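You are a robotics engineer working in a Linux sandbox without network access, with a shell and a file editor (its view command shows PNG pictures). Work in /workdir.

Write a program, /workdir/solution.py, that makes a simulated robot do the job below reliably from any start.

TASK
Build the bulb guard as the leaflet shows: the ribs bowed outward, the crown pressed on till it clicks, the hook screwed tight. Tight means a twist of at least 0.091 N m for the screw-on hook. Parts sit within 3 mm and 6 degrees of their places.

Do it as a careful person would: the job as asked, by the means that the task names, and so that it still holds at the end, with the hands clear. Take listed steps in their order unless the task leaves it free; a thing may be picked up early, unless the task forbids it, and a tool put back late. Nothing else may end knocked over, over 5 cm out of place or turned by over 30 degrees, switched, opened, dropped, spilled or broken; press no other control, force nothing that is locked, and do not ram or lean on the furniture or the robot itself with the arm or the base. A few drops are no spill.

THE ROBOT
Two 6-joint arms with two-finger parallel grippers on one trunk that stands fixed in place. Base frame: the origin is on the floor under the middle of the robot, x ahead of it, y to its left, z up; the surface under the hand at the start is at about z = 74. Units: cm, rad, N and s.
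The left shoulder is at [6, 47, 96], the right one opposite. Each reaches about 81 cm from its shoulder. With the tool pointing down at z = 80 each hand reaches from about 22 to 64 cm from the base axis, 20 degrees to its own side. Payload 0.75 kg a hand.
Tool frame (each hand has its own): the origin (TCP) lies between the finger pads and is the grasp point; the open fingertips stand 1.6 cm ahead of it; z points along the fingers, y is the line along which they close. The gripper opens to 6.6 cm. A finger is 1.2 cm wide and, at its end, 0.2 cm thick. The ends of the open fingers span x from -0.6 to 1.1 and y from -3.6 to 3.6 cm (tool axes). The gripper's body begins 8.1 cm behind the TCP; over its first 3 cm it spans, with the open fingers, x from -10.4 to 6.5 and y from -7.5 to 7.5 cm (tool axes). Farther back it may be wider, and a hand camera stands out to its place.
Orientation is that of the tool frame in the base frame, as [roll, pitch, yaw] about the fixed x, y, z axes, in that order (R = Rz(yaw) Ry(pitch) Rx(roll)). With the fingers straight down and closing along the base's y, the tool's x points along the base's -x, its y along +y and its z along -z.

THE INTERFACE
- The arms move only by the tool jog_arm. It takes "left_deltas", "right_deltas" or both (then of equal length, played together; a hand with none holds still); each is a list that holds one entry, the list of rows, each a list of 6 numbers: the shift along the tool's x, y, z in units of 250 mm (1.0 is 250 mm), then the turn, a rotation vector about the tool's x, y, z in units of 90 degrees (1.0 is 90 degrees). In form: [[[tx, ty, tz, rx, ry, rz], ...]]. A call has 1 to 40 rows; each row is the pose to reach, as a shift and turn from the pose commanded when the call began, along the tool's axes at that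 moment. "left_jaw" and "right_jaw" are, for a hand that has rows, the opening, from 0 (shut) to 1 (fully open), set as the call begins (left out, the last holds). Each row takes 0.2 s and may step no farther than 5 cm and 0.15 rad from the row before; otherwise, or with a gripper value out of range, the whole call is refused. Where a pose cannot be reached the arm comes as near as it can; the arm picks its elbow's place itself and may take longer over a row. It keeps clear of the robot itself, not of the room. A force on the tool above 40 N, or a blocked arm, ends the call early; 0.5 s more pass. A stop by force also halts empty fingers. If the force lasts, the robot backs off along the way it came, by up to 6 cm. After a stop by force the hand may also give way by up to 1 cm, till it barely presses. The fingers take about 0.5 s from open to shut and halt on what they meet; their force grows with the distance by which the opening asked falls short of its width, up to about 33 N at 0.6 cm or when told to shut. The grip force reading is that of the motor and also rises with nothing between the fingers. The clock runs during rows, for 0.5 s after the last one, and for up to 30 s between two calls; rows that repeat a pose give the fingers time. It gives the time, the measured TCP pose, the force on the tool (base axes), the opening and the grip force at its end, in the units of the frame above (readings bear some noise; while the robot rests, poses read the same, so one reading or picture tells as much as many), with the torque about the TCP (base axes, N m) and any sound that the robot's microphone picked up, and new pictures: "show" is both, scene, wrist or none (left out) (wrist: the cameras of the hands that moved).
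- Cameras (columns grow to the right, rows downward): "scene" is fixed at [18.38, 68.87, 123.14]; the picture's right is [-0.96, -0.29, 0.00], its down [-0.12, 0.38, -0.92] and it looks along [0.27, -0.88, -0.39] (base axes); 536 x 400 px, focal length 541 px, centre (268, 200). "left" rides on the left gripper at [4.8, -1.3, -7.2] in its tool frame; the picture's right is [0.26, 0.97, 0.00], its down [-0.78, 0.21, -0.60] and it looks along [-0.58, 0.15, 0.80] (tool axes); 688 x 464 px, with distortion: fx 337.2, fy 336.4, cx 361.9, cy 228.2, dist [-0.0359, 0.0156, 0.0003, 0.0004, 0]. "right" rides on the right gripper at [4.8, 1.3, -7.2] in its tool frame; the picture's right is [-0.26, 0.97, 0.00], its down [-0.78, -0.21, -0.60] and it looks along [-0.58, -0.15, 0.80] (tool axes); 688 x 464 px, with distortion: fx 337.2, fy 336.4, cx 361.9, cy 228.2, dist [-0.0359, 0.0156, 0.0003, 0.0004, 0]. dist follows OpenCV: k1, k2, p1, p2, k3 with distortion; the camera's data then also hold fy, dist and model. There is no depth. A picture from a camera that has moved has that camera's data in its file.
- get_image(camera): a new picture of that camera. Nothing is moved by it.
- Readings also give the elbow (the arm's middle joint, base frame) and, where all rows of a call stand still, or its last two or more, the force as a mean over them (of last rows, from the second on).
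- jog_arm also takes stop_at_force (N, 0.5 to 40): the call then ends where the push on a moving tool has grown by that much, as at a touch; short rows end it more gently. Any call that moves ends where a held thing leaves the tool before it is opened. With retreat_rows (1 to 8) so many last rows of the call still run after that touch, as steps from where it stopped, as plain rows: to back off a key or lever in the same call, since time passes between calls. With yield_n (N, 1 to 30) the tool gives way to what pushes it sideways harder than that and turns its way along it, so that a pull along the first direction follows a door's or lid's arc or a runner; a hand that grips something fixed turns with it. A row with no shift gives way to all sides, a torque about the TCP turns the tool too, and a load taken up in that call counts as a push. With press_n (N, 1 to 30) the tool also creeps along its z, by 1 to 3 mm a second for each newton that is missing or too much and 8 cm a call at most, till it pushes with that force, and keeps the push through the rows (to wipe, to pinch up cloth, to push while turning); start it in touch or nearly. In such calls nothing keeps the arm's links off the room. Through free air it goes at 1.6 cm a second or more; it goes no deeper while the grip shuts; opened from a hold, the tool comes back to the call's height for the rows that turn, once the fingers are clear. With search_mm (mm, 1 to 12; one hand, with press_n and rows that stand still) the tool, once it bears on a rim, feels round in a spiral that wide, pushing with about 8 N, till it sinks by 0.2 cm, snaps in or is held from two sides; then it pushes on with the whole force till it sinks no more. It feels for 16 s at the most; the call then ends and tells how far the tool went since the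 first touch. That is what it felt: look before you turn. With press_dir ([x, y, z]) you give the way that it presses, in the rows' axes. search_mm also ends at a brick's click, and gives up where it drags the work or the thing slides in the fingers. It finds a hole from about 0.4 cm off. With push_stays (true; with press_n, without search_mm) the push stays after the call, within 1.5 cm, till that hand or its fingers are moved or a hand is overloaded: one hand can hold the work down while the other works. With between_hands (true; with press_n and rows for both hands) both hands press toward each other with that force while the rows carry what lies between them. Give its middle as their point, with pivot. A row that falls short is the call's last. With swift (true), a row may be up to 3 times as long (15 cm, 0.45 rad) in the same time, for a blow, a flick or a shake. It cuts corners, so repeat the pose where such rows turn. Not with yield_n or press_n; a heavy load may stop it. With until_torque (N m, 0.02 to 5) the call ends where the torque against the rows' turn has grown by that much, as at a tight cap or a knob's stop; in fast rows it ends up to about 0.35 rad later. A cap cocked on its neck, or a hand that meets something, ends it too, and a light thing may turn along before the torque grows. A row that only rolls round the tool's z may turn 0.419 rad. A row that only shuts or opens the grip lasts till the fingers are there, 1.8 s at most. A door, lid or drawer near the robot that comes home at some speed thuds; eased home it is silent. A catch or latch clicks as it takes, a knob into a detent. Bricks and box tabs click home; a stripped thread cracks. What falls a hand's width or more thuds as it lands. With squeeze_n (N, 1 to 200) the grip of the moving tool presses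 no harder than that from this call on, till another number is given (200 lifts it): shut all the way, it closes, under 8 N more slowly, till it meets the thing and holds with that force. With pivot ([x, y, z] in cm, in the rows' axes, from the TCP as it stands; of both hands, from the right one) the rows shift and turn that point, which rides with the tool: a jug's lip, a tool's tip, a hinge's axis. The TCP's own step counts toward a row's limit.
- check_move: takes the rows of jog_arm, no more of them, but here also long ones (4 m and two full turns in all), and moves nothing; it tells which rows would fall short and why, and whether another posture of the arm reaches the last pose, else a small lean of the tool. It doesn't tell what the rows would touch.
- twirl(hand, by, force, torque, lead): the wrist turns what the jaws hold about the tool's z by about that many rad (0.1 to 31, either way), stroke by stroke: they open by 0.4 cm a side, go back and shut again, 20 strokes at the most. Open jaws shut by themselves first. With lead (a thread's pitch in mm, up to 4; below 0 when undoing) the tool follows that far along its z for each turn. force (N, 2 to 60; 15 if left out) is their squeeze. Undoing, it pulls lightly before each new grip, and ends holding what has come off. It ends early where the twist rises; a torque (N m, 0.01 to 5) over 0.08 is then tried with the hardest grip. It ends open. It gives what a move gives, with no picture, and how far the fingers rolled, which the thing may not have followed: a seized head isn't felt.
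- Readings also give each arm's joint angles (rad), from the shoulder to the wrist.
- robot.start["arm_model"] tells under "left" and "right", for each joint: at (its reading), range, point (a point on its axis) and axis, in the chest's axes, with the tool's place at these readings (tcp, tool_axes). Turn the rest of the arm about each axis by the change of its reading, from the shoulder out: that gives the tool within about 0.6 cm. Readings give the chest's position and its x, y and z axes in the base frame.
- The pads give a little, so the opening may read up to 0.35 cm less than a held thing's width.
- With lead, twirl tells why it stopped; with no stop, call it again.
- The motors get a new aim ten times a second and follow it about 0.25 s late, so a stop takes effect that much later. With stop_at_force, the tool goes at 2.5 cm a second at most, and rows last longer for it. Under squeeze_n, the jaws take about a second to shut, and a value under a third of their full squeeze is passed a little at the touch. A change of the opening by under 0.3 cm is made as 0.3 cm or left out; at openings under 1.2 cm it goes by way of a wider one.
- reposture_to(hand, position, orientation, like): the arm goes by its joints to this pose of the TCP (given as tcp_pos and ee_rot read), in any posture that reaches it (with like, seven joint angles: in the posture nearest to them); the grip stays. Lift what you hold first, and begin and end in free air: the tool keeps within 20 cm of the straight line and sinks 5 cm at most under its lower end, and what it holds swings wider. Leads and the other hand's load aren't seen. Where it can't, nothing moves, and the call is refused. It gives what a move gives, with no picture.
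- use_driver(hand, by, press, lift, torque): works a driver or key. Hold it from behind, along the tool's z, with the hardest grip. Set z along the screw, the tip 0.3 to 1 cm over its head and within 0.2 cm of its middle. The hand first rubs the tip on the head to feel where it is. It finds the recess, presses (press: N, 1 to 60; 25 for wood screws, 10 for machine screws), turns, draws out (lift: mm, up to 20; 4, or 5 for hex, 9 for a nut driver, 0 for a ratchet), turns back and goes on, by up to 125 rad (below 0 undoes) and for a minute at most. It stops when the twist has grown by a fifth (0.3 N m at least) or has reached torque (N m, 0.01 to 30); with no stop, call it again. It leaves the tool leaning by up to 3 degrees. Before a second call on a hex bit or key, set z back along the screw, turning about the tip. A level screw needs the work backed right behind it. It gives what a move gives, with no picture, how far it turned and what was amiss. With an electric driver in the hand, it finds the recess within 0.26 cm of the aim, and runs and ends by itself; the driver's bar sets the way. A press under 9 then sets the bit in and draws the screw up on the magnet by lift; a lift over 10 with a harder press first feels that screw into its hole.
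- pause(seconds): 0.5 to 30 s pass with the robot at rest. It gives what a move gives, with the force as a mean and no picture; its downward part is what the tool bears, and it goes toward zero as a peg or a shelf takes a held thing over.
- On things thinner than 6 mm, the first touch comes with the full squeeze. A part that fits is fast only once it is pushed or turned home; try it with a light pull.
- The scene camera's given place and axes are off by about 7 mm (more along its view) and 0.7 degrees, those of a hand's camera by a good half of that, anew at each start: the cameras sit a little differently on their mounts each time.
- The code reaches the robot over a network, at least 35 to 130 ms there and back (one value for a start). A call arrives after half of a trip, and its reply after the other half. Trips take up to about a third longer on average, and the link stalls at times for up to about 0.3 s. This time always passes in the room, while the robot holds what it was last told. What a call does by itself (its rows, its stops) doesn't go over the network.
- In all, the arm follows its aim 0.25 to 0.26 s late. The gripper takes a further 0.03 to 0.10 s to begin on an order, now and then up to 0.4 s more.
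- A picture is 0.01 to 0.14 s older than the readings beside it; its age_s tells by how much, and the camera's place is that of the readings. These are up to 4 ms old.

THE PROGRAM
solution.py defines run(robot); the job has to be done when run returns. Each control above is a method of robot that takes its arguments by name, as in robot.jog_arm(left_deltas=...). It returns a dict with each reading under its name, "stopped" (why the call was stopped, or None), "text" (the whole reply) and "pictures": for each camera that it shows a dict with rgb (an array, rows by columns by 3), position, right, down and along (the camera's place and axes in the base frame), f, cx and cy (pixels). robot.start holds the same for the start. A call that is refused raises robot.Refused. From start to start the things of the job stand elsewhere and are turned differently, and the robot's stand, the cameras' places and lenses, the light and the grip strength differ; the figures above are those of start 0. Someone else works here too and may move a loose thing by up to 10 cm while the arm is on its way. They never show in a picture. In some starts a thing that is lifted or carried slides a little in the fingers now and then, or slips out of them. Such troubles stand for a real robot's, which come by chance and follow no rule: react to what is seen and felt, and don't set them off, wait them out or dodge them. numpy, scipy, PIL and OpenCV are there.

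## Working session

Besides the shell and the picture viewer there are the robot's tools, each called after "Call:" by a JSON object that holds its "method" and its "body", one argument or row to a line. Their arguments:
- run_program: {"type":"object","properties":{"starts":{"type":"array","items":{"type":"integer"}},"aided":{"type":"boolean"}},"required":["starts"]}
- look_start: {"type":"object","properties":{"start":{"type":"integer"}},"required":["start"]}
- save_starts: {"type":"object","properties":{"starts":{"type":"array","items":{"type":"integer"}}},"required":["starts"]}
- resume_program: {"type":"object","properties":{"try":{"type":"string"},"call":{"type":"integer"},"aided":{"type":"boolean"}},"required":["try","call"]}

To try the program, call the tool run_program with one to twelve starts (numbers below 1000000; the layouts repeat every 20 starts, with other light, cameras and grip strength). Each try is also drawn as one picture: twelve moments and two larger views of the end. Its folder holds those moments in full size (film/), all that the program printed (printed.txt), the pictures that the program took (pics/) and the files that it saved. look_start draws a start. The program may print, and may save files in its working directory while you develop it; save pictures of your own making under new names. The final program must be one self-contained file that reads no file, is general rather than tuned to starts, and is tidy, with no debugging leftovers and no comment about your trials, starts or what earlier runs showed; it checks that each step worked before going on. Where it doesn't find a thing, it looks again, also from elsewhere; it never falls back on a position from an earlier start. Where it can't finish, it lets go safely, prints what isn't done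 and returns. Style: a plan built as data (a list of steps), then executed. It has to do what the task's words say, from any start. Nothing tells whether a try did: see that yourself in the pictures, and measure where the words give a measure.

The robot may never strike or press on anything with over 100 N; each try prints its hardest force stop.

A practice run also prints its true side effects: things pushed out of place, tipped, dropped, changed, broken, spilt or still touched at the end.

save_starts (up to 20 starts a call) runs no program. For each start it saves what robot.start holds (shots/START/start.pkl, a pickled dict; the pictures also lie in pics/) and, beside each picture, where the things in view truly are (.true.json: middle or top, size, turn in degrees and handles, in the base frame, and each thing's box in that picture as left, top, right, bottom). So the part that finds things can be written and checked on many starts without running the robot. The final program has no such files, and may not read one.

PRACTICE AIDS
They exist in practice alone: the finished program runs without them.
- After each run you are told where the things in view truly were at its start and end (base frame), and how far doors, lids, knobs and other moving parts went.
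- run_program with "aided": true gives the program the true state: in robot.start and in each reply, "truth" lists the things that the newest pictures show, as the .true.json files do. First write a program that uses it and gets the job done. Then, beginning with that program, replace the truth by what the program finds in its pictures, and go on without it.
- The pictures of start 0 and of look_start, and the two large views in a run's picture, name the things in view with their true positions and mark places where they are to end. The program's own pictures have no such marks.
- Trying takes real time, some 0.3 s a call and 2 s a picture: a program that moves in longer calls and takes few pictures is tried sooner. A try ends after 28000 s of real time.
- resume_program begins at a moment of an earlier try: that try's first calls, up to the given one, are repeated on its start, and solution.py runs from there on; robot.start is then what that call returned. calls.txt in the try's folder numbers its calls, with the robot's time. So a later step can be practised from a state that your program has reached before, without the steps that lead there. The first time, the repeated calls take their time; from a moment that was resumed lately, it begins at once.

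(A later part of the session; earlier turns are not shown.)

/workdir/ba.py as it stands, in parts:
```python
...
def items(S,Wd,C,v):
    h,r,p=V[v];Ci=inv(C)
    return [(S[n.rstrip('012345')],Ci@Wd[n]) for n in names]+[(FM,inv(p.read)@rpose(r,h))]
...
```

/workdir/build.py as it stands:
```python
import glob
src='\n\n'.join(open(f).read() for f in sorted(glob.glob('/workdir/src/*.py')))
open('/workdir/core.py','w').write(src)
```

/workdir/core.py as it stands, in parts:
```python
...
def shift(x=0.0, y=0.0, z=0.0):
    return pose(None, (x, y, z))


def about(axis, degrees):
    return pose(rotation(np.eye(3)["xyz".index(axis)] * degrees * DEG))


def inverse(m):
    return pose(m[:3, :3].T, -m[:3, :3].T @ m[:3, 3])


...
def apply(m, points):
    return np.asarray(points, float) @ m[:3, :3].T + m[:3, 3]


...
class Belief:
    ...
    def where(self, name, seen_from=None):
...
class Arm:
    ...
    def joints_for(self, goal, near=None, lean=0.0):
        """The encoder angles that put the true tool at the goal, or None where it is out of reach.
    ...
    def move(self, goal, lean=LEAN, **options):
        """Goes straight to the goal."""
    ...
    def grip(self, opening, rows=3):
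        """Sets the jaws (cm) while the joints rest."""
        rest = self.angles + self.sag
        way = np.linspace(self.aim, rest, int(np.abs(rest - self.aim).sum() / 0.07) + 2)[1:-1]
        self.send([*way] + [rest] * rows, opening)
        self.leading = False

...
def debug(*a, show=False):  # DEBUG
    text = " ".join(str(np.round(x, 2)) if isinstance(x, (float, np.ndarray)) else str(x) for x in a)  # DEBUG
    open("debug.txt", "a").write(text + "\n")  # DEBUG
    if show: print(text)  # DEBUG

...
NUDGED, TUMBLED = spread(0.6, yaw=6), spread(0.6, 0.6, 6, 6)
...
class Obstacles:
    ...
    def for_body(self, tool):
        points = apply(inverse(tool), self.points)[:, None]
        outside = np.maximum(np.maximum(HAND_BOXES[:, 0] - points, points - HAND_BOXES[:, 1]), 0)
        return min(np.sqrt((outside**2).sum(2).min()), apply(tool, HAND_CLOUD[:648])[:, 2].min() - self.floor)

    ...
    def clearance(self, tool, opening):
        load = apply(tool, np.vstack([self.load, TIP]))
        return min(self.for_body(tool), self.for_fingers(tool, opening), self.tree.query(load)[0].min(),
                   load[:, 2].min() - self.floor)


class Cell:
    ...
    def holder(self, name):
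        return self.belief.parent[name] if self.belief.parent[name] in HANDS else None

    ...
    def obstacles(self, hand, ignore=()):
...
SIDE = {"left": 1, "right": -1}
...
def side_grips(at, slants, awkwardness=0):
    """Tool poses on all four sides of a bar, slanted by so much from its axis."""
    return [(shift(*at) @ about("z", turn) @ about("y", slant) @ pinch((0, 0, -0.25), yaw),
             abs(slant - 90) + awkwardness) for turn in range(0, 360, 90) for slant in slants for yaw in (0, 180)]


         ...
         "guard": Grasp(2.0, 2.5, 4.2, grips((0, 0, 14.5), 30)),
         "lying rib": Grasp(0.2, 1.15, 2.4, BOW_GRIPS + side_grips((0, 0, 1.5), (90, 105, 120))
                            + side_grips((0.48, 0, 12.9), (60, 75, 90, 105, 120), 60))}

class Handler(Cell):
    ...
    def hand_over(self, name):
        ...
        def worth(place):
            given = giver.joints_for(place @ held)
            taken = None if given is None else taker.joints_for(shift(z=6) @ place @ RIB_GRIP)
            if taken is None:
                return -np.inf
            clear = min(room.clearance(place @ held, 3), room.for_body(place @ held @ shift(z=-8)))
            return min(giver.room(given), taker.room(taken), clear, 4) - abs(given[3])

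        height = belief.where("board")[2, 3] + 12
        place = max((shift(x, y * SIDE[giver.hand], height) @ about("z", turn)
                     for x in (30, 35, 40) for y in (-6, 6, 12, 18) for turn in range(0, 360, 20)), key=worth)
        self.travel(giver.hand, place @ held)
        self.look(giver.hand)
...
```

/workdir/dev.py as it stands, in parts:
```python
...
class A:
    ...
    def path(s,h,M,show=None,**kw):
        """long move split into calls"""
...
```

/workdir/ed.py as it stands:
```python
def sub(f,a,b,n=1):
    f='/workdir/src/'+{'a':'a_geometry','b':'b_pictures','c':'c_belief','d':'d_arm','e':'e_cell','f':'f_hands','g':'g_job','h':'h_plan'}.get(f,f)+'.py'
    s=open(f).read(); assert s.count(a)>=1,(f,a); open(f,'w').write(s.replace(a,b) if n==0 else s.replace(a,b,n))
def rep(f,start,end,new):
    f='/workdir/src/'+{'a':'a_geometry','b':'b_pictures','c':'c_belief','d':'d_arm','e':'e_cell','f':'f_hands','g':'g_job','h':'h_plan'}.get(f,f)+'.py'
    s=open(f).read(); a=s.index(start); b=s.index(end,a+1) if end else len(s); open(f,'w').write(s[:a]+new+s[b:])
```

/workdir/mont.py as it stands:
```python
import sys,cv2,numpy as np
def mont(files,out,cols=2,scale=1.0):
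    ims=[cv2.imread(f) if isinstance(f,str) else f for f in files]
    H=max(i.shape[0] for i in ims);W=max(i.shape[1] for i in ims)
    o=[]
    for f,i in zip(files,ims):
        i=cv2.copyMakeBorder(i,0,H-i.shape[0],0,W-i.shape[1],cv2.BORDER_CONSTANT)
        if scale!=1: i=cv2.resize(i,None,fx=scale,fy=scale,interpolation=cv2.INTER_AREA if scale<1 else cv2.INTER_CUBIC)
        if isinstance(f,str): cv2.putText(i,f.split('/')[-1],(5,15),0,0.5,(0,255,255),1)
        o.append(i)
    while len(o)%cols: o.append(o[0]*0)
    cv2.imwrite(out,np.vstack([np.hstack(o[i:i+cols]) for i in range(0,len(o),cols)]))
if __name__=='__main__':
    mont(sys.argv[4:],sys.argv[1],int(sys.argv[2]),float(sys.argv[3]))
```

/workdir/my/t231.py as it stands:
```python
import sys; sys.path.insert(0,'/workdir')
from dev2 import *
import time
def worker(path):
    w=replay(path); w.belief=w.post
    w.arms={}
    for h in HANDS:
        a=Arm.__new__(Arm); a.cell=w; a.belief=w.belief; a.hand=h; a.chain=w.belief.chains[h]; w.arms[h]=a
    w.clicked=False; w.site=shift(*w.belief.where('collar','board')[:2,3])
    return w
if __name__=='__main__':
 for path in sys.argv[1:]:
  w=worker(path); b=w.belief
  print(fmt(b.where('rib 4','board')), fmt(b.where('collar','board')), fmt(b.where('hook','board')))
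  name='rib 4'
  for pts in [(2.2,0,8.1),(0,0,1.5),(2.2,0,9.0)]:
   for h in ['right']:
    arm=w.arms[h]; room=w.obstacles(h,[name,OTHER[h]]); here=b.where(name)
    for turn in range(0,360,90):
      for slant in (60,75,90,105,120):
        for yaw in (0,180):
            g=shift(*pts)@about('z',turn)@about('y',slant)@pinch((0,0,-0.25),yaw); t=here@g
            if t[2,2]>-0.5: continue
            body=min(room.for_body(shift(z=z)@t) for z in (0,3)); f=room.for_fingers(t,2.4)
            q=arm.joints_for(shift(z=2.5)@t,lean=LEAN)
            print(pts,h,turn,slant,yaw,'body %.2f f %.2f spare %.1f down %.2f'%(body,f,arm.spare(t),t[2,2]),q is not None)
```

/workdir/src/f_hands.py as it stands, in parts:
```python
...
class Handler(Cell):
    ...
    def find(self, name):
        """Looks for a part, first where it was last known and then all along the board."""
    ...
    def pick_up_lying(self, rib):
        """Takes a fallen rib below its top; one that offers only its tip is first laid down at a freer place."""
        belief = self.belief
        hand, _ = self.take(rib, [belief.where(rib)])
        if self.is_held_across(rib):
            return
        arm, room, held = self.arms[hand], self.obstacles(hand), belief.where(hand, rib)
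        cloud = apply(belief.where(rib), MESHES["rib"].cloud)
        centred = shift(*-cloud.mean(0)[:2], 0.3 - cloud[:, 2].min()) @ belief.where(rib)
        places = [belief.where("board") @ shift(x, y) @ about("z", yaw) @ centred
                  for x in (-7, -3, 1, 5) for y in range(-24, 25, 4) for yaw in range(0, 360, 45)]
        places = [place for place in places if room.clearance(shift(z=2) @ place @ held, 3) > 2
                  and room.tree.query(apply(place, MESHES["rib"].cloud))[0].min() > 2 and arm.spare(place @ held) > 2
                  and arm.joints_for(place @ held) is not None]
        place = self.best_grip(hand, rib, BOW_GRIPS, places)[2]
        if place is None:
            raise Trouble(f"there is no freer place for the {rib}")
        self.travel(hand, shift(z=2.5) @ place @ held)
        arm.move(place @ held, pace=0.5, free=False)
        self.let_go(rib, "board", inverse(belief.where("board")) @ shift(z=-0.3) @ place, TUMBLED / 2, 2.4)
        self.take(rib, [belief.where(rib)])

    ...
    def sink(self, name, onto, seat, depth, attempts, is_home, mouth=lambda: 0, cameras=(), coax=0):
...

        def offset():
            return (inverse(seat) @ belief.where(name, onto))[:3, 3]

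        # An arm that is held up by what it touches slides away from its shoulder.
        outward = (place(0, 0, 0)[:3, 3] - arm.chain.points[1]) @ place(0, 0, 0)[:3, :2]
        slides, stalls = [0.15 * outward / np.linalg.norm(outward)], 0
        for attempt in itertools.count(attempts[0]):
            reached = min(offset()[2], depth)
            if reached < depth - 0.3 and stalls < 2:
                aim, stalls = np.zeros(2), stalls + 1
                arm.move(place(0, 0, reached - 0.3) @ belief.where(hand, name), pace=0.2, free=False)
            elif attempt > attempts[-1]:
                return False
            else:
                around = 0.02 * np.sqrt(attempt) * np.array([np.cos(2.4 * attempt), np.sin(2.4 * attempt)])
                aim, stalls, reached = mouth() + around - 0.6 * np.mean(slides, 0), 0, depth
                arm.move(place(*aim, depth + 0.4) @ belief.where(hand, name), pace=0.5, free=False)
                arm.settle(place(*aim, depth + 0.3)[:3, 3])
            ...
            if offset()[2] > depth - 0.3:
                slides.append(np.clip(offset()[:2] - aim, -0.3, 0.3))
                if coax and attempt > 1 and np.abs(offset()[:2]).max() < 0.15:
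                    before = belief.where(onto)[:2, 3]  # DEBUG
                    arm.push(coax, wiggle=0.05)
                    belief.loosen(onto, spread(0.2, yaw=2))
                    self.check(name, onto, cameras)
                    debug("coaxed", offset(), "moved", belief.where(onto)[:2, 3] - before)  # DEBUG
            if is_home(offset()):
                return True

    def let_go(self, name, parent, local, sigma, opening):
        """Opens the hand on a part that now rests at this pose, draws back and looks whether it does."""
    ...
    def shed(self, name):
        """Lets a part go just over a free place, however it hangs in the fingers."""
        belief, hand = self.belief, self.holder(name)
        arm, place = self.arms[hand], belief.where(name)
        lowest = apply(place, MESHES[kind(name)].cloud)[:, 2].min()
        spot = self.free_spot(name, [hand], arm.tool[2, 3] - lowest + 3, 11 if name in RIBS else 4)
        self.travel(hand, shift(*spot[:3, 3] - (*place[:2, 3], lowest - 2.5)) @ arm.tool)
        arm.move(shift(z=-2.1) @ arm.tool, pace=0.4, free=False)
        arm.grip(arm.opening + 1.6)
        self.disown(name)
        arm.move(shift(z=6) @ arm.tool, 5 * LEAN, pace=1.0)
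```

Call:
{"method": "resume_program", "body": {
  "try": "065_start231",
  "call": 598,
  "aided": true
}}

```text
start 231: the program ran to its end; ended at 1285 s after 72 calls; force stops 0; side effects: none; picture: runs/067_start231/film.png
truly, at the start (base frame, cm): guard collar middle [44.4, 1.3, 76.9], turned -91.0 degrees; holder bush middle [37.2, 14.5, 77.3], turned -91.0 degrees; curved guard rib middle [40.5, 21.9, 82.9], turned -1.0 degrees; curved guard rib middle [40.7, 28.1, 82.9], turned -1.0 degrees; curved guard rib middle [40.8, 34.3, 82.9], turned -1.0 degrees; curved guard rib middle [38.7, -19.0, 82.9], turned -1.0 degrees; curved guard rib middle [38.6, -25.2, 82.9], turned -1.0 degrees; curved guard rib middle [38.5, -31.4, 82.9], turned -1.0 degrees; guard hoop middle [52.3, 20.2, 76.8], turned -91.0 degrees; guard crown middle [52.6, -15.8, 77.7], turned -91.0 degrees; screw-on hook middle [37.2, -11.1, 78.9], turned -91.0 degrees; bulb guard jig board middle [44.4, 1.3, 75.6], turned -91.0 degrees; bulb guard leaflet middle [76.1, 2.9, 87.3], turned -79.0 degrees
truly, at the end (base frame, cm): guard collar middle [34.5, 0.9, 76.9], turned -156.0 degrees; holder bush middle [34.5, 0.9, 77.7], turned -84.0 degrees; curved guard rib middle [38.7, 2.8, 83.1], turned 24.0 degrees; curved guard rib middle [35.0, 5.5, 83.1], turned 84.0 degrees; curved guard rib middle [30.8, 3.7, 83.1], turned 144.0 degrees; curved guard rib middle [41.6, -14.3, 77.8], turned 116.0 degrees; curved guard rib middle [38.2, -1.8, 83.1], turned -36.0 degrees; curved guard rib middle [34.0, -3.7, 83.1], turned -96.0 degrees; guard hoop middle [52.3, 20.2, 76.8], turned -91.0 degrees; guard crown middle [52.6, -15.8, 77.7], turned -91.0 degrees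; screw-on hook middle [47.4, -7.9, 78.9], turned 119.0 degrees; bulb guard jig board middle [44.4, 1.3, 75.6], turned -91.0 degrees
stand rib 6 of 6 in a slot, bowed outward: the right hand has no free way to [29.  6. 89.]
stand rib 6 of 6 in a slot, bowed outward: the right hand has no free way to [29.  6. 89.]
stand rib 6 of 6 in a slot, bowed outward: the right hand has no free way to [29.  6. 89.]
stand rib 6 of 6 in a slot, bowed outward: the right hand has no free way to [29.  6. 89.]
stand rib 6 of 6 in a slot, bowed outward: the right hand has no free way to [29.  6. 89.]
stand rib 6 of 6 in a slot, bowed outward: the right hand has no free way to [29.  6. 89.]
M8@63 FAILED stand rib 6 of 6 in a slot, bowed outward
```

```bash
cd /workdir; ls runs/067_start231/l*; cat > my/t231c.py <<'E'
import sys; sys.path.insert(0,'/workdir'); sys.path.insert(0,'/workdir/my')
from t231 import *
import glob
w=worker(sorted(glob.glob('/workdir/runs/067_start231/l0*.pkl'))[-2]); b=belief=w.belief; name='rib 4'
giver=w.arms[w.holder(name)]; taker, held = w.arms[OTHER[giver.hand]], belief.where(giver.hand, name)
print(fmt(held),apply(held,TIP), giver.angles)
room = w.obstacles(giver.hand, [taker.hand])
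res=[]
for h in (12,16,20):
 for x in (30,35,40,45):
  for y in (-18,-12,-6,0,6,12,18):
    for turn in range(0,360,20):
        place=shift(x,y*SIDE[giver.hand],76.1+h)@about('z',turn)
        given = giver.joints_for(place @ held)
        taken = None if given is None else taker.joints_for(shift(z=6) @ place @ RIB_GRIP)
        if taken is None: continue
        clear = min(room.clearance(place @ held, 3), room.for_body(place @ held @ shift(z=-8)))
        res.append((min(giver.room(given), taker.room(taken), clear, 4) - abs(given[3]),h,x,y,turn,giver.room(given), taker.room(taken), clear,given[3]))
res.sort(reverse=True)
for r in res[:12]+[r for r in res if r[1]==12][:8]: print(np.array(r))
E
python3 my/t231c.py
```

```text
runs/067_start231/l0008.pkl
runs/067_start231/l0014.pkl
runs/067_start231/l0018.pkl
runs/067_start231/l0025.pkl
runs/067_start231/l0032.pkl
runs/067_start231/l0035.pkl
runs/067_start231/l0039.pkl
runs/067_start231/l0043.pkl
runs/067_start231/l0047.pkl
runs/067_start231/l0050.pkl
runs/067_start231/l0053.pkl
runs/067_start231/l0056.pkl
runs/067_start231/l0059.pkl
runs/067_start231/l0062.pkl
runs/067_start231/looks.txt
[-1.48 0.01 1.00 | 125.8 -1.1 127.5] [ 0.2  -0.02  1.38] [0.4  0.6  1.62 0.57 0.97 1.17]
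[  0.16  20.    30.   -18.    40.     3.44   2.16   2.87  -2.  ]
[ -0.42  20.    30.   -18.    60.     3.6    2.21   2.86  -2.63]
[ -0.48  20.    35.   -18.    40.     3.13   1.58   2.87  -2.06]
[ -0.54  20.    30.   -12.    20.     3.4    1.17   2.94  -1.71]
[ -0.67  20.    30.   -18.    20.     0.95   2.11   2.94  -1.62]
[ -0.84  20.    30.   -12.    40.     5.12   1.28   2.87  -2.12]
[ -1.01  20.    35.   -18.    20.     0.62   1.49   2.87  -1.63]
[ -1.36  20.    30.   -12.    60.     2.51   1.38   2.54  -2.74]
[ -1.44  20.    30.   -12.     0.     0.07   1.06   2.96  -1.51]
[-1.52 16.   30.   -6.    0.    2.2   0.94  0.   -1.52]
[-1.52 12.   30.   -6.    0.    1.32  3.18  0.   -1.52]
[ -1.56  12.    30.     0.   140.     1.74   0.03   0.     1.56]
[-1.52 12.   30.   -6.    0.    1.32  3.18  0.   -1.52]
[ -1.56  12.    30.     0.   140.     1.74   0.03   0.     1.56]
[-1.57 12.   35.   -6.    0.    1.17  0.83  0.   -1.57]
[ -1.62  12.    30.    -6.   140.     0.34   2.08   0.     1.62]
[ -1.76  12.    30.   -12.    20.     1.72   4.42   0.    -1.76]
[ -1.8   12.    35.   -12.   120.     0.19   0.21   0.     1.8 ]
[ -1.82  12.    35.   -12.    20.     1.54   3.8    0.    -1.82]
[-1.82 12.   30.   -6.   20.    3.24  3.29  0.   -1.82]
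```

```bash
cd /workdir; cat > my/e74.py <<'E'
from ed import *
sub('f','''side_grips((0, 0, 1.5), (90, 105, 120))
''','''side_grips((0, 0, 1.5), (90, 105, 120), 16)
''')
sub('f','''            return min(giver.room(given), taker.room(taken), clear, 4) - abs(given[3])

        height = belief.where("board")[2, 3] + 12
        place = max((shift(x, y * SIDE[giver.hand], height) @ about("z", turn)
                     for x in (30, 35, 40) for y in (-6, 6, 12, 18) for turn in range(0, 360, 20)), key=worth)
''','''            return min(giver.room(given), taker.room(taken), clear, 4) - abs(given[3]) - 10 * (clear < 1.5)

        places = itertools.product((30, 35, 40), range(-18, 19, 6), belief.where("board")[2, 3] + [12, 20])
        place = max((shift(*at) @ about("z", turn) for at in places for turn in range(0, 360, 20)), key=worth)
''')
E
PYTHONPATH=/workdir python3 my/e74.py; python3 build.py; cp my/r231.py solution.py
```

```text
(no output)
```

Call:
{"method": "resume_program", "body": {
  "try": "065_start231",
  "call": 598,
  "aided": true
}}

```text
start 231: the program ran to its end; ended at 2556 s after 567 calls; force stops 0; side effects: guard rib4 on the floor; picture: runs/068_start231/film.png
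truly, at the start (base frame, cm): guard collar middle [44.4, 1.3, 76.9], turned -91.0 degrees; holder bush middle [37.2, 14.5, 77.3], turned -91.0 degrees; curved guard rib middle [40.5, 21.9, 82.9], turned -1.0 degrees; curved guard rib middle [40.7, 28.1, 82.9], turned -1.0 degrees; curved guard rib middle [40.8, 34.3, 82.9], turned -1.0 degrees; curved guard rib middle [38.7, -19.0, 82.9], turned -1.0 degrees; curved guard rib middle [38.6, -25.2, 82.9], turned -1.0 degrees; curved guard rib middle [38.5, -31.4, 82.9], turned -1.0 degrees; guard hoop middle [52.3, 20.2, 76.8], turned -91.0 degrees; guard crown middle [52.6, -15.8, 77.7], turned -91.0 degrees; screw-on hook middle [37.2, -11.1, 78.9], turned -91.0 degrees; bulb guard jig board middle [44.4, 1.3, 75.6], turned -91.0 degrees; bulb guard leaflet middle [76.1, 2.9, 87.3], turned -79.0 degrees
truly, at the end (base frame, cm): guard collar middle [34.4, 1.0, 76.9], turned -156.0 degrees; holder bush middle [34.5, 1.0, 77.7], turned -85.0 degrees; curved guard rib middle [38.7, 2.9, 83.1], turned 24.0 degrees; curved guard rib middle [34.9, 5.6, 83.1], turned 84.0 degrees; curved guard rib middle [30.7, 3.8, 83.1], turned 144.0 degrees; curved guard rib middle [38.2, -1.7, 83.1], turned -36.0 degrees; curved guard rib middle [33.9, -3.6, 83.1], turned -96.0 degrees; guard hoop middle [52.3, 20.2, 76.8], turned -91.0 degrees; guard crown middle [52.6, -15.8, 77.7], turned -91.0 degrees; screw-on hook middle [47.4, -7.9, 78.9], turned 119.0 degrees; bulb guard jig board middle [44.4, 1.3, 75.6], turned -91.0 degrees
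trace rib 4 right False 0.0 0 [0. 0. 0. 0. 0. 0.] call 56
trace rib 4 right False 0.0 0 [0. 0. 0. 0. 0. 0.] call 60
stand rib 6 of 6 in a slot, bowed outward: the left hand did not get the rib 4 (opening 0.0 cm)
trace rib 4 right False 0.0 0 [0. 0. 0. 0. 0. 0.] call 80
trace rib 4 right True 0.71 70 [-1.1  -0.27  0.38 -2.55 12.46  2.88] call 90
trace rib 4 left True 0.71 72 [-1.33  0.02  0.06  0.29  7.12  0.72] call 127
   call 128 jog_arm None {'heard': 'thud, thud'}
stand rib 6 of 6 in a slot, bowed outward: the rib 4 is not where it was let go
stand rib 6 of 6 in a slot, bowed outward: the rib 4 is nowhere to be seen
stand rib 6 of 6 in a slot, bowed outward: the rib 4 is nowhere to be seen
stand rib 6 of 6 in a slot, bowed outward: the rib 4 is nowhere to be seen
stand rib 6 of 6 in a slot, bowed outward: the rib 4 is nowhere to be seen
M8@562 FAILED stand rib 6 of 6 in a slot, bowed outward
```

```bash
cd /workdir; ls runs/068_start231/o0[01]* | head -40 | xargs -n1 basename | tr '\n' ' '; python3 mont.py my/m.jpg 3 0.45 runs/068_start231/o00{25,32,35,39,43,47}_r.jpg runs/068_start231/o00{56,60}_* runs/068_start231/o006[4-9]_*; head -24 runs/068_start231/looks.txt | cut -c1-200
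```

```text
o0008_r.jpg o0014_r.jpg o0020_r.jpg o0027_r.jpg o0034_r.jpg o0037_r.jpg o0041_r.jpg o0044_r.jpg o0049_r.jpg o0053_r.jpg o0056_l.jpg o0060_l.jpg o0064_l.jpg o0072_r.jpg o0077_r.jpg o0080_l.jpg o0084_l.jpg o0090_l.jpg o0101_l.jpg o0105_l.jpg o0111_l.jpg o0118_l.jpg o0127_l.jpg o0131_l.jpg o0139_r.jpg o0142_r.jpg o0145_r.jpg o0150_l.jpg o0153_l.jpg o0156_l.jpg o0161_r.jpg o0164_r.jpg o0167_r.jpg o0171_r.jpg o0174_r.jpg o0177_r.jpg o0182_l.jpg o0185_l.jpg o0188_l.jpg o0191_l.jpg 8 ('right',) board:100/160 rib4:100/35 crown:100/98 hook:92/60 right:100/156
14 ('right',) board:100/116 rib4:100/59 crown:100/76 hook:88/97 right:100/155
20 ('right',) board:100/83 rib4:100/79 crown:100/65 hook:95/125 right:100/156
27 ('right',) board:100/97 rib4:96/81 crown:99/89 hook:89/89 right:100/89
34 ('right',) board:100/181 holders:97/29 rib1:97/91 rib2:95/42 rib3:100/19 rib4:61/79 rib5:100/84 collar:89/35 crown:100/71 bush:72/18 hook:100/107 right:100/134
37 ('right',) board:98/110 holders:91/55 rib4:84/219 crown:98/92 right:100/155
41 ('right',) board:97/33 holders:84/80 rib4:93/126 crown:100/90 right:100/154
44 ('right',) holders:94/99 rib4:85/182 crown:98/61 right:97/156
49 ('right',) board:100/9 holders:87/84 rib4:60/184 crown:100/85 right:99/92
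53 ('right',) board:100/10 holders:100/24 rib4:62/183 right:97/92
56 ('left',) board:100/158 holders:56/52 rib4:59/44 hoop:100/85 left:100/173
60 ('left',) board:92/158 holders:69/36 rib4:52/69 hoop:100/76 left:100/172
64 ('left',) board:96/137 holders:87/15 rib4:65/83 hoop:100/76 left:100/172
72 ('right',) board:100/10 holders:100/20 rib4:61/174 right:93/101
77 ('right',) board:100/11 holders:81/21 rib4:63/176 right:90/101
80 ('left',) board:100/142 holders:58/52 rib4:56/48 hoop:98/101 left:100/173
84 ('left',) board:93/145 holders:75/51 rib4:63/63 hoop:99/99 left:100/175
90 ('left',) board:98/117 holders:97/30 rib4:71/98 hoop:100/92 left:100/176
101 ('left',) board:90/132 holders:87/111 rib1:100/2 rib4:65/120 collar:100/33 hoop:17/23 left:90/104
105 ('left',) board:100/142 holders:95/55 rib3:100/76 rib4:68/119 rib5:75/12 rib6:95/99 collar:96/23 left:99/94
111 ('left',) board:100/141 holders:93/55 rib3:99/92 rib4:65/113 rib5:100/22 rib6:98/105 collar:100/29 left:100/91
118 ('left',) board:100/150 holders:98/66 rib3:100/89 rib4:66/110 rib5:92/12 rib6:94/107 collar:100/24 left:99/93
127 ('left',) board:99/119 holders:93/41 rib3:100/165 rib4:71/101 rib5:100/28 rib6:93/133 collar:91/64 bush:70/33 left:100/92
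131 ('left',) board:100/141 holders:95/60 rib3:98/96 rib4:15/40 rib5:100/37 rib6:92/115 collar:100/45 bush:100/15 left:100/164[ WARN:0@0.018] global loadsave.cpp:275 findDecoder imread_('runs/068_start231/o0025_r.jpg'): can't open/read file: check file path/integrity
[ WARN:0@0.018] global loadsave.cpp:275 findDecoder imread_('runs/068_start231/o0032_r.jpg'): can't open/read file: check file path/integrity
[ WARN:0@0.018] global loadsave.cpp:275 findDecoder imread_('runs/068_start231/o0035_r.jpg'): can't open/read file: check file path/integrity
[ WARN:0@0.018] global loadsave.cpp:275 findDecoder imread_('runs/068_start231/o0039_r.jpg'): can't open/read file: check file path/integrity
[ WARN:0@0.018] global loadsave.cpp:275 findDecoder imread_('runs/068_start231/o0043_r.jpg'): can't open/read file: check file path/integrity
[ WARN:0@0.018] global loadsave.cpp:275 findDecoder imread_('runs/068_start231/o0047_r.jpg'): can't open/read file: check file path/integrity
Traceback (most recent call last):
  File "/workdir/mont.py", line 14, in <module>
    mont(sys.argv[4:],sys.argv[1],int(sys.argv[2]),float(sys.argv[3]))
    ~~~~^^^^^^^^^^^^^^^^^^^^^^^^^^^^^^^^^^^^^^^^^^^^^^^^^^^^^^^^^^^^^^
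  File "/workdir/mont.py", line 4, in mont
    H=max(i.shape[0] for i in ims);W=max(i.shape[1] for i in ims)
  File "/workdir/mont.py", line 4, in <genexpr>
    H=max(i.shape[0] for i in ims);W=max(i.shape[1] for i in ims)
          ^^^^^^^
AttributeError: 'NoneType' object has no attribute 'shape'
```

View /workdir/my/m.jpg

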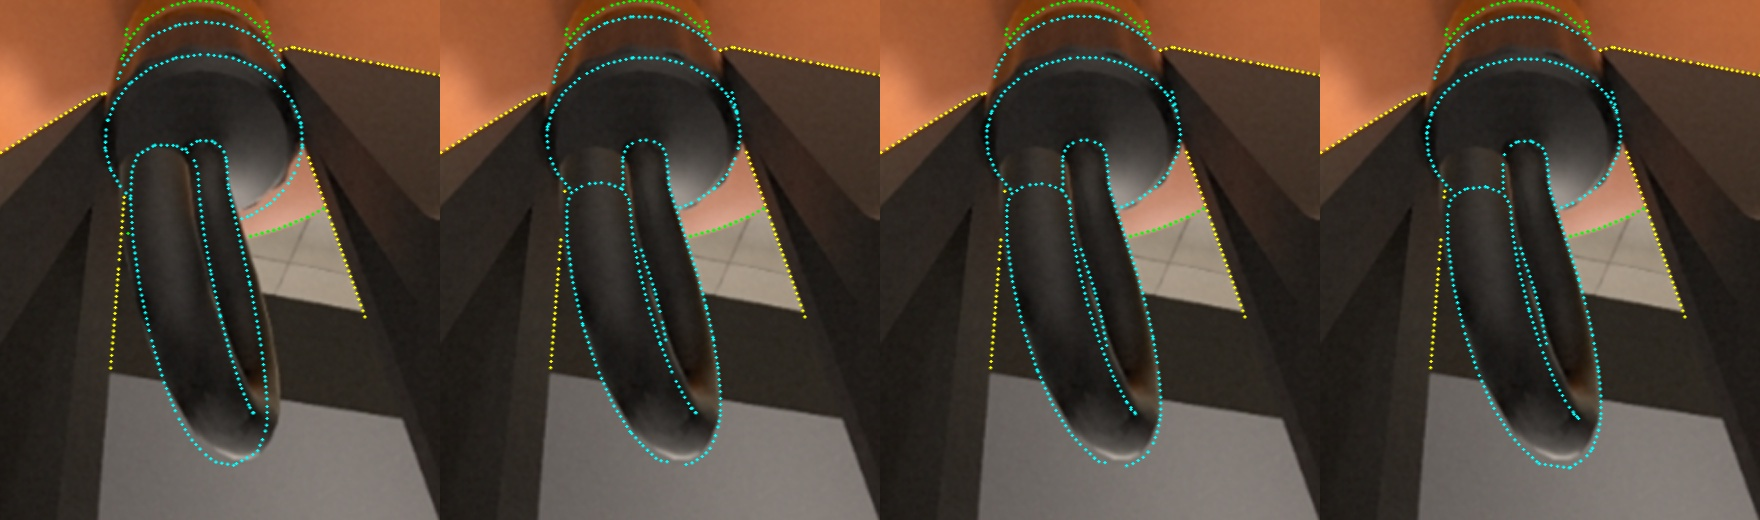

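```bash
cd /workdir; python3 mont.py my/m.jpg 3 0.45 runs/068_start231/o0{044_r,049_r,053_r,056_l,064_l,090_l,101_l,118_l,127_l}.jpg
```

```text
(no output)
```

View /workdir/my/m.jpg

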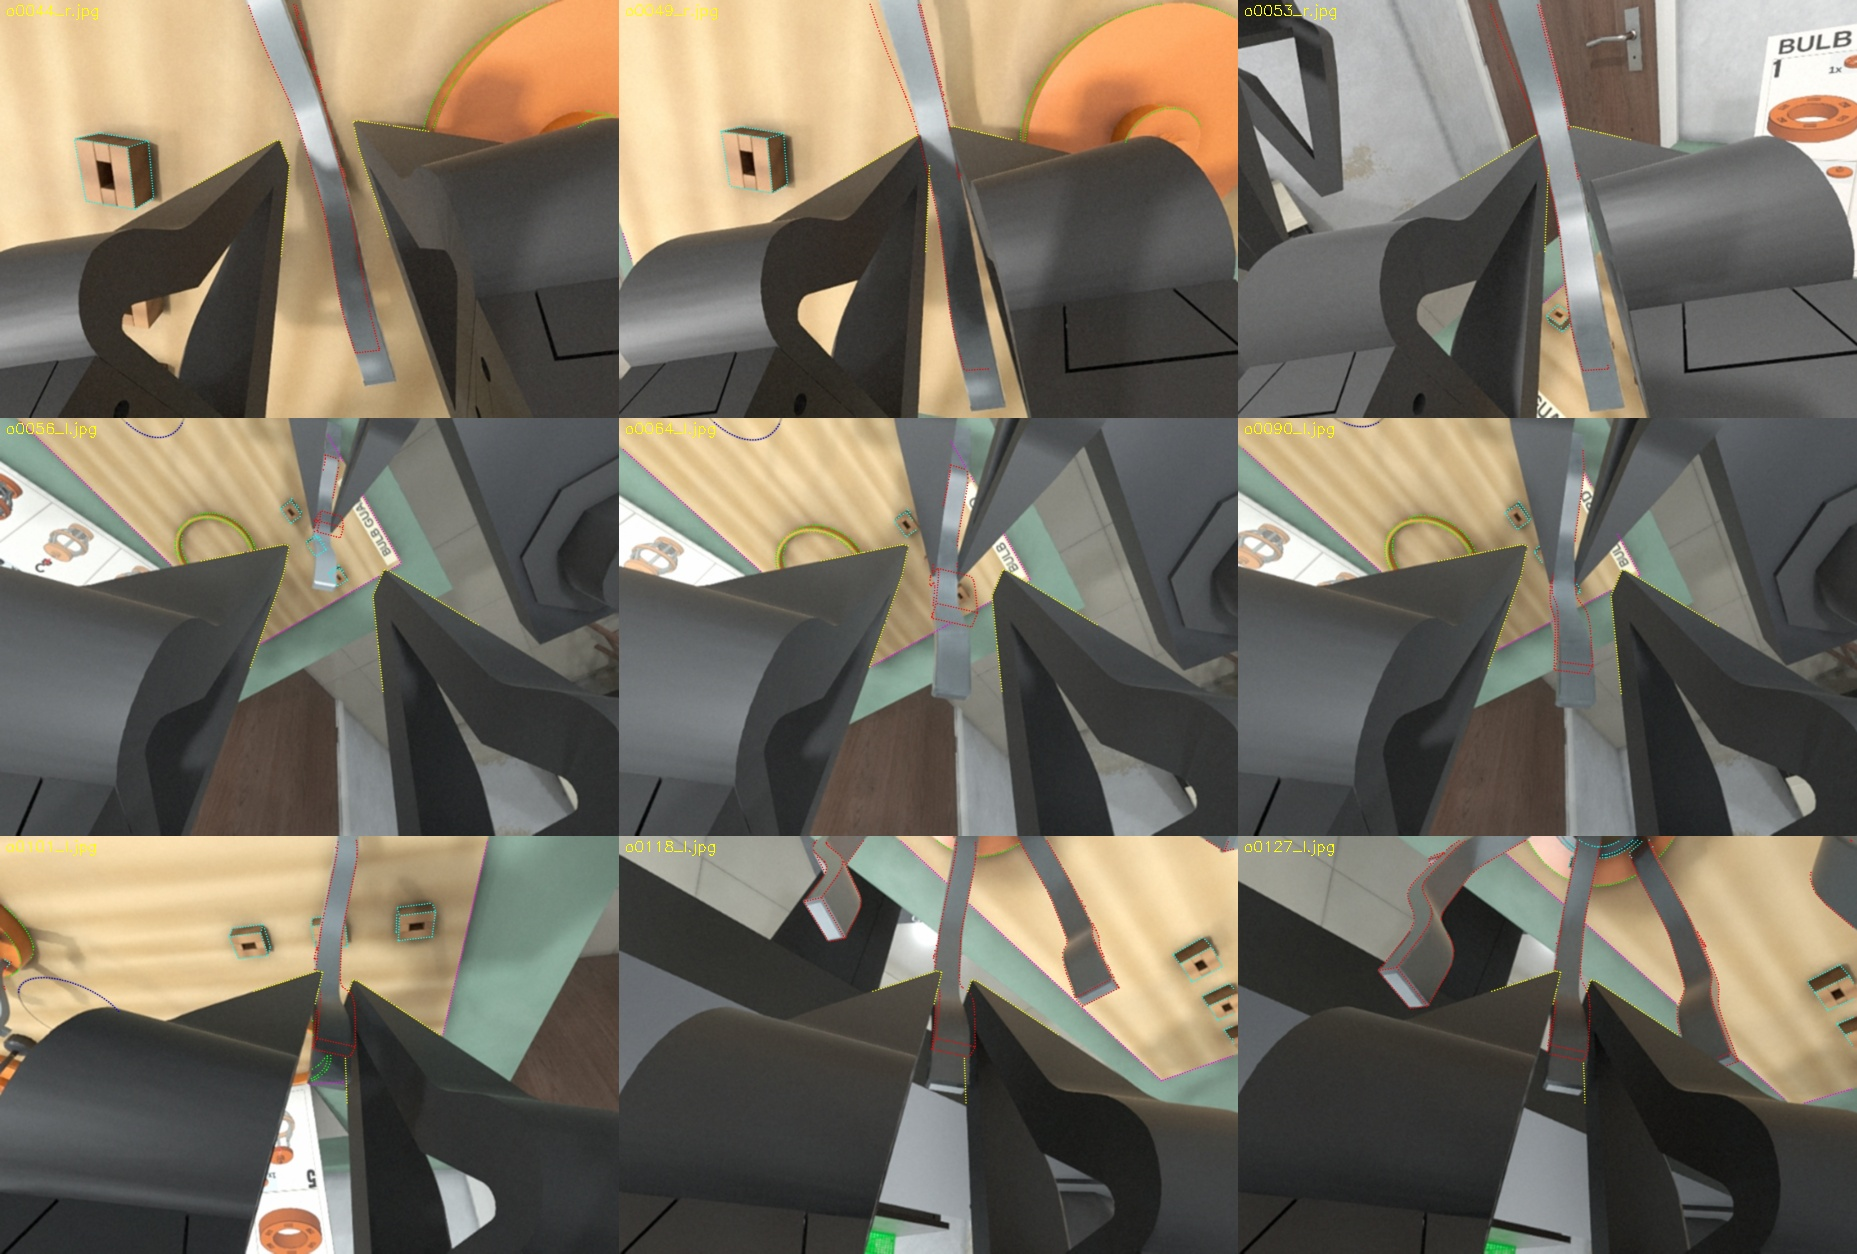

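```bash
cd /workdir; cat > my/sinkstat2.py <<'E'
import glob,re,numpy as np,collections
rows=[]
for f in sorted(glob.glob('/workdir/runs/06*_start*/debug.txt')):
    looks={}
    for l in open(f.replace('debug.txt','looks.txt')):
        looks[int(l.split()[0])]=dict((a,(int(b),int(c))) for a,b,c in re.findall(r'(\w+):(\d+)/(\d+)',l))
    seq=collections.OrderedDict()
    for l in open(f):
        m=re.match(r'sink (rib \d|bush) (\w+) (\d+) aim \[(.*?)\] landed \[(.*?)\] seen \[(.*?)\].*call (\d+)',l)
        if m: seq.setdefault(m[1],[]).append((np.array(m[6].split(),float),looks[int(m[7])].get(m[1].replace(' ',''),(0,0)),int(m[7])))
    for r,s in seq.items(): rows.append((f.split('/')[-2],r,s[-1]))
for kind in ('rib','bush'):
    R=[r for r in rows if r[1].startswith(kind)]
    lat=np.array([np.hypot(*r[2][0][:2]) for r in R]); sh=np.array([r[2][1][0] for r in R])
    print(kind,len(R),np.percentile(lat,[50,90,95,99,100]).round(2),np.percentile(sh,[0,1,5,10,25,50]))
    for r,a,b in zip(R,lat,sh):
        if a>0.3 or b<80: print('  ',r)
E
python3 my/sinkstat2.py; grep "sink\|trace rib 4" runs/068_start231/debug.txt | cut -c1-170
```

```text
rib 211 [0.05 0.14 0.19 0.28 1.85] [60.  63.1 71.  88.  94.  96. ]
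   ('060_start200', 'rib 4', (array([0.03, 0.05, 0.2 ]), (71, 85), 265))
   ('060_start204', 'rib 4', (array([-0.01,  0.12, -0.06]), (66, 80), 348))
   ('060_start205', 'rib 1', (array([ 0.01, -0.14, -0.05]), (61, 88), 153))
   ('060_start208', 'rib 4', (array([ 0.11,  0.07, -0.06]), (72, 78), 294))
   ('061_start0', 'rib 6', (array([-0.03, -0.02,  0.13]), (76, 74), 389))
   ('061_start15', 'rib 1', (array([-0.02, -0.34,  0.03]), (100, 73), 188))
   ('061_start18', 'rib 1', (array([ 0.04, -0.2 ,  0.23]), (70, 83), 186))
   ('061_start18', 'rib 5', (array([-0.14, -0.04,  0.25]), (64, 84), 415))
   ('062_start211', 'rib 5', (array([-0.01,  0.04,  0.25]), (66, 89), 430))
   ('062_start218', 'rib 4', (array([-0.03,  0.1 ,  0.03]), (67, 78), 296))
   ('065_start231', 'rib 1', (array([ 0.04, -0.21, -0.08]), (63, 87), 174))
   ('065_start231', 'rib 4', (array([ 0.1 , -0.14, -0.29]), (64, 50), 466))
   ('065_start232', 'rib 2', (array([-0.05, -0.15,  0.24]), (60, 85), 201))
   ('065_start234', 'rib 3', (array([ 0.09, -0.05,  0.14]), (76, 87), 297))
   ('065_start234', 'rib 5', (array([0.04, 0.04, 0.19]), (74, 80), 382))
   ('065_start235', 'rib 2', (array([-0.14, -0.24, -0.06]), (66, 76), 213))
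   ('065_start236', 'rib 1', (array([-0.01, -0.11, -0.08]), (78, 81), 126))
   ('068_start231', 'rib 4', (array([-1.85, -0.02, -0.29]), (71, 101), 127))
bush 33 [0.08 0.11 0.11 0.13 0.14] [87.   87.96 90.6  91.   94.   96.  ]
trace rib 4 None True 0.84 185 [-1.03 -0.16  0.87  2.9   4.58  3.66] call 37
trace rib 4 None True 0.93 117 [-0.29  0.33  0.42  3.16  2.96 -0.37] call 41
trace rib 4 None True 0.85 155 [ 0.01  0.22 -0.05  0.59  6.17 -0.5 ] call 44
trace rib 4 right False 0.0 0 [0. 0. 0. 0. 0. 0.] call 56
trace rib 4 right False 0.0 0 [0. 0. 0. 0. 0. 0.] call 60
trace rib 4 right False 0.0 0 [0. 0. 0. 0. 0. 0.] call 80
trace rib 4 right True 0.71 70 [-1.1  -0.27  0.38 -2.55 12.46  2.88] call 90
sink rib 4 left 0 aim [ 0.01 -0.09] landed [0.12 0.21 1.64] seen [0.23 0.12 1.61] tilt [ 0.78 -0.75  0.62] mouth 0 call 118
trace rib 4 left True 0.71 72 [-1.33  0.02  0.06  0.29  7.12  0.72] call 127
sink rib 4 left 1 aim [-0.08 -0.09] landed [-0.11 -0.25 -0.5 ] seen [-1.85 -0.02 -0.29] tilt [-0.72  7.13  1.39] mouth 0 call 127
trace rib 4 None False 0.0 0 [0. 0. 0. 0. 0. 0.] call 131
```

```bash
cd /workdir; python3 mont.py my/m.jpg 2 0.55 runs/068_start231/o0{027_r,034_r,037_r,041_r}.jpg
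```

```text
(no output)
```

View /workdir/my/m.jpg

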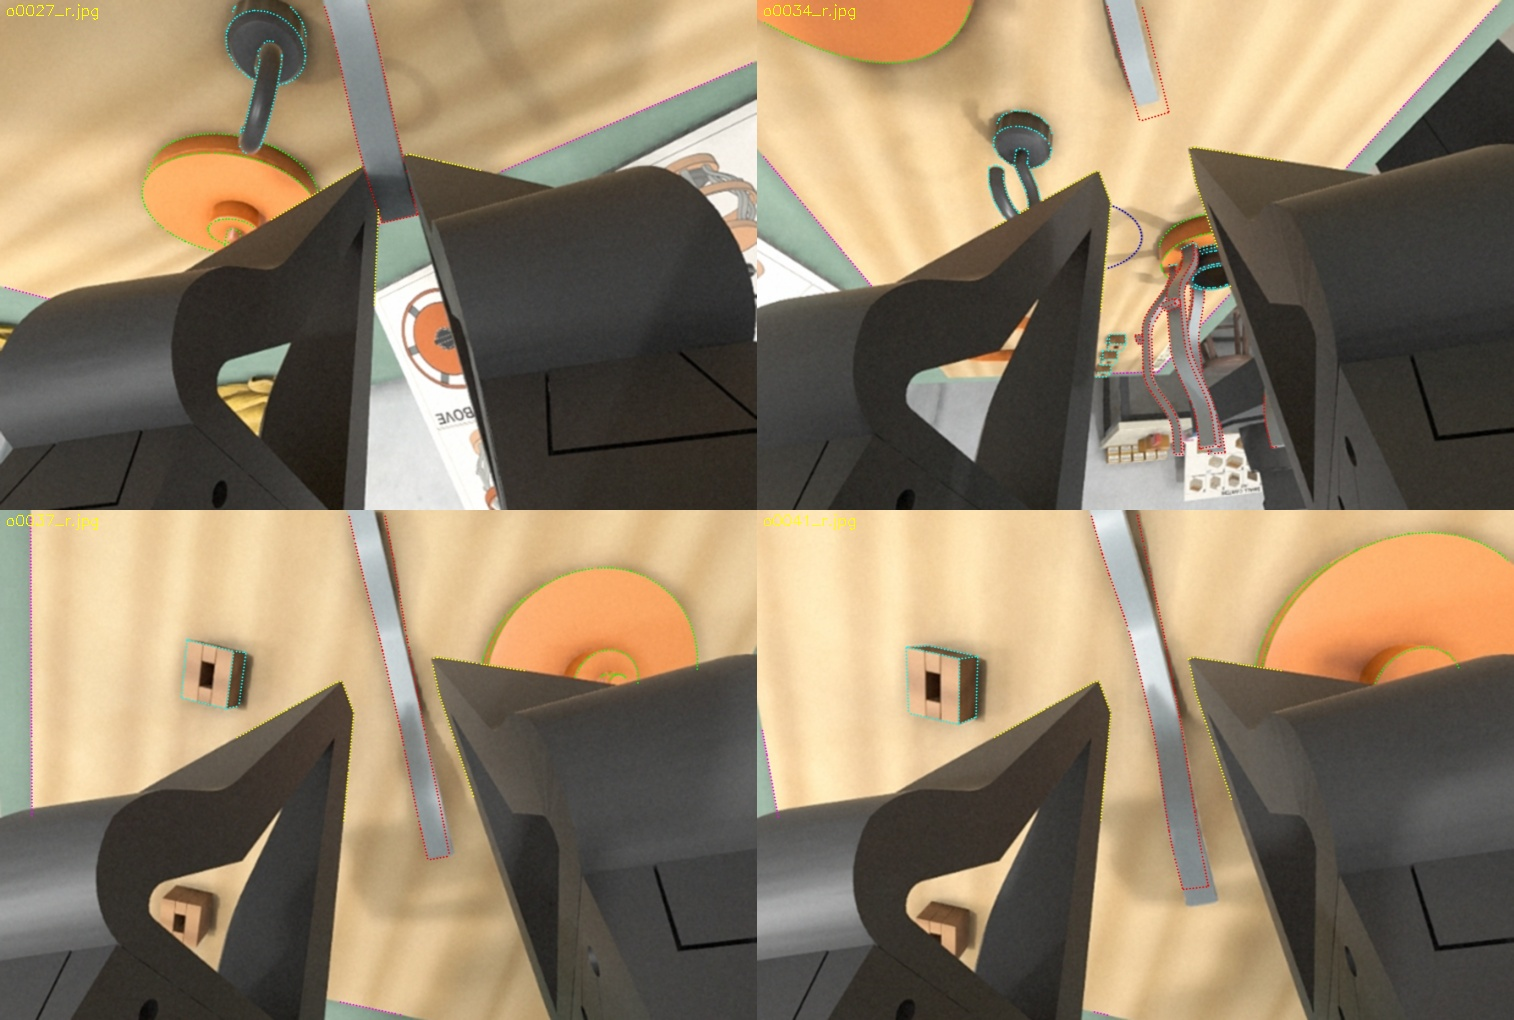

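```bash
cd /workdir; cat > my/e75.py <<'E'
from ed import *
sub('f','''        self.let_go(rib, "board", inverse(belief.where("board")) @ shift(z=-0.3) @ place, TUMBLED / 2, 2.4)
''','''        self.abandon(rib)
        self.find(rib)
''')
sub('f','''        arm.move(shift(z=-2.1) @ arm.tool, pace=0.4, free=False)
        arm.grip(arm.opening + 1.6)
''','''        arm.move(shift(z=-2.1) @ arm.tool, pace=0.4, free=False)
        self.abandon(name)

    def abandon(self, name):
        """Opens the hand on a part that may tip or roll, and so has to be looked for again."""
        arm = self.arms[self.holder(name)]
        arm.grip(arm.opening + 1.6)
''')
sub('f','''            if reached < depth - 0.3 and stalls < 2:
''','''            if reached < depth - 0.3 and stalls < 2 and is_over(offset()):
''')
sub('f','''            if is_home(offset()):
                return True
''','''            if is_over(offset()) and is_home(offset()):
                return True
''')
sub('f','''        def offset():
            return (inverse(seat) @ belief.where(name, onto))[:3, 3]
''','''        def offset():
            return (inverse(seat) @ belief.where(name, onto))[:3, 3]

        def is_over():
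            return np.linalg.norm(offset()[:2]) < 0.6
''')
sub('f','is_over(offset())','is_over()',0)
E
PYTHONPATH=/workdir python3 my/e75.py; python3 build.py; cp my/r231.py solution.py; tail -25 src/f_hands.py
```

```text
        spots = itertools.product(*[np.arange(radius + inset - half, half - radius - inset) for half in BOARD_HALF])
        return board @ shift(*max(np.array(list(spots)), key=worth))

    def park(self, name):
        """Moves a part to a free place on the board."""
        spot = self.free_spot(name, [self.holder(name)] if self.holder(name) else HANDS)
        self.put_down(name, self.take(name, turned(spot, 30))[1])

    def shed(self, name):
        """Lets a part go just over a free place, however it hangs in the fingers."""
        belief, hand = self.belief, self.holder(name)
        arm, place = self.arms[hand], belief.where(name)
        lowest = apply(place, MESHES[kind(name)].cloud)[:, 2].min()
        spot = self.free_spot(name, [hand], arm.tool[2, 3] - lowest + 3, 11 if name in RIBS else 4)
        self.travel(hand, shift(*spot[:3, 3] - (*place[:2, 3], lowest - 2.5)) @ arm.tool)
        arm.move(shift(z=-2.1) @ arm.tool, pace=0.4, free=False)
        self.abandon(name)

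    def abandon(self, name):
        """Opens the hand on a part that may tip or roll, and so has to be looked for again."""
        arm = self.arms[self.holder(name)]
        arm.grip(arm.opening + 1.6)
        self.disown(name)
        arm.move(shift(z=6) @ arm.tool, 5 * LEAN, pace=1.0)
```

Call:
{"method": "resume_program", "body": {
  "try": "065_start231",
  "call": 598,
  "aided": true
}}

```text
start 231: the program ran to its end; ended at 2019 s after 549 calls; force stops 0; side effects: none; picture: runs/069_start231/film.png
truly, at the start (base frame, cm): guard collar middle [44.4, 1.3, 76.9], turned -91.0 degrees; holder bush middle [37.2, 14.5, 77.3], turned -91.0 degrees; curved guard rib middle [40.5, 21.9, 82.9], turned -1.0 degrees; curved guard rib middle [40.7, 28.1, 82.9], turned -1.0 degrees; curved guard rib middle [40.8, 34.3, 82.9], turned -1.0 degrees; curved guard rib middle [38.7, -19.0, 82.9], turned -1.0 degrees; curved guard rib middle [38.6, -25.2, 82.9], turned -1.0 degrees; curved guard rib middle [38.5, -31.4, 82.9], turned -1.0 degrees; guard hoop middle [52.3, 20.2, 76.8], turned -91.0 degrees; guard crown middle [52.6, -15.8, 77.7], turned -91.0 degrees; screw-on hook middle [37.2, -11.1, 78.9], turned -91.0 degrees; bulb guard jig board middle [44.4, 1.3, 75.6], turned -91.0 degrees; bulb guard leaflet middle [76.1, 2.9, 87.3], turned -79.0 degrees
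truly, at the end (base frame, cm): guard collar middle [35.8, 1.8, 76.9], turned -177.0 degrees; holder bush middle [35.8, 1.8, 77.7], turned -103.0 degrees; curved guard rib middle [40.1, 1.9, 83.2], turned 0.0 degrees; curved guard rib middle [37.8, 5.7, 83.2], turned 63.0 degrees; curved guard rib middle [33.4, 5.5, 83.2], turned 123.0 degrees; curved guard rib middle [31.4, 1.6, 83.2], turned -177.0 degrees; curved guard rib middle [38.0, -1.9, 83.2], turned -59.0 degrees; curved guard rib middle [33.8, -2.1, 83.2], turned -118.0 degrees; guard hoop middle [35.7, 1.9, 83.8], turned 173.0 degrees; guard crown middle [35.8, 1.8, 90.8], turned -119.0 degrees; screw-on hook middle [35.8, 1.9, 94.3], turned 27.0 degrees; bulb guard jig board middle [44.4, 1.4, 75.6], turned -91.0 degrees
found rib 4 board [  0.49 -22.12   0.14] 66.59 view 0
M8@108 M9@143 M10@147    call 200 jog_arm None {'heard': 'snap'}
M11@206 found hook board [ 3.19 -9.29  0.  ] 0.0 view 0
trace hook right True 0.91 130 [-0.    0.01  0.16 -1.23 -1.35 17.07] call 271
pull 1 0.61 3.18 3.15
M12@281    call 389 jog_arm stopped in row 8 (right hand): the torque grew by the amount asked; c=m {}
   call 427 jog_arm stopped in row 15 (right hand): the torque grew by the amount asked; c=m {}
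twists [0.1  0.14 0.16 0.16 0.22 0.21]
strokes 10 2.34
M13@436 M14@463 leans [0.21 0.3  0.27 0.36 0.36 0.48] [0.   0.07 7.05] 0.17
M15@474   radii [(3.0, 4.3), (64.0, 4.38), (124.0, 4.41), (-176.0, 4.41), (-58.0, 4.36), (-118.0, 4.38)]
lift left 1.25 [-4.21 -2.45  8.97] [-4.24 -2.45  7.62] rib at -180.0
leans [0.24 0.19 0.17 0.34 0.33 0.43] [0.02 0.07 7.05] 0.22
  radii [(3.0, 4.3), (63.0, 4.34), (124.0, 4.41), (-176.0, 4.4), (-58.0, 4.36), (-118.0, 4.29)]
lift right 1.25 [0.29 4.93 8.9 ] [0.   4.9  7.62] rib at 0.0
leans [0.1  0.19 0.27 0.3  0.31 0.37] [ 0.01 -0.05  7.05] 0.29
  radii [(0.0, 4.3), (63.0, 4.38), (123.0, 4.41), (-177.0, 4.4), (-59.0, 4.3), (-118.0, 4.38)]
```

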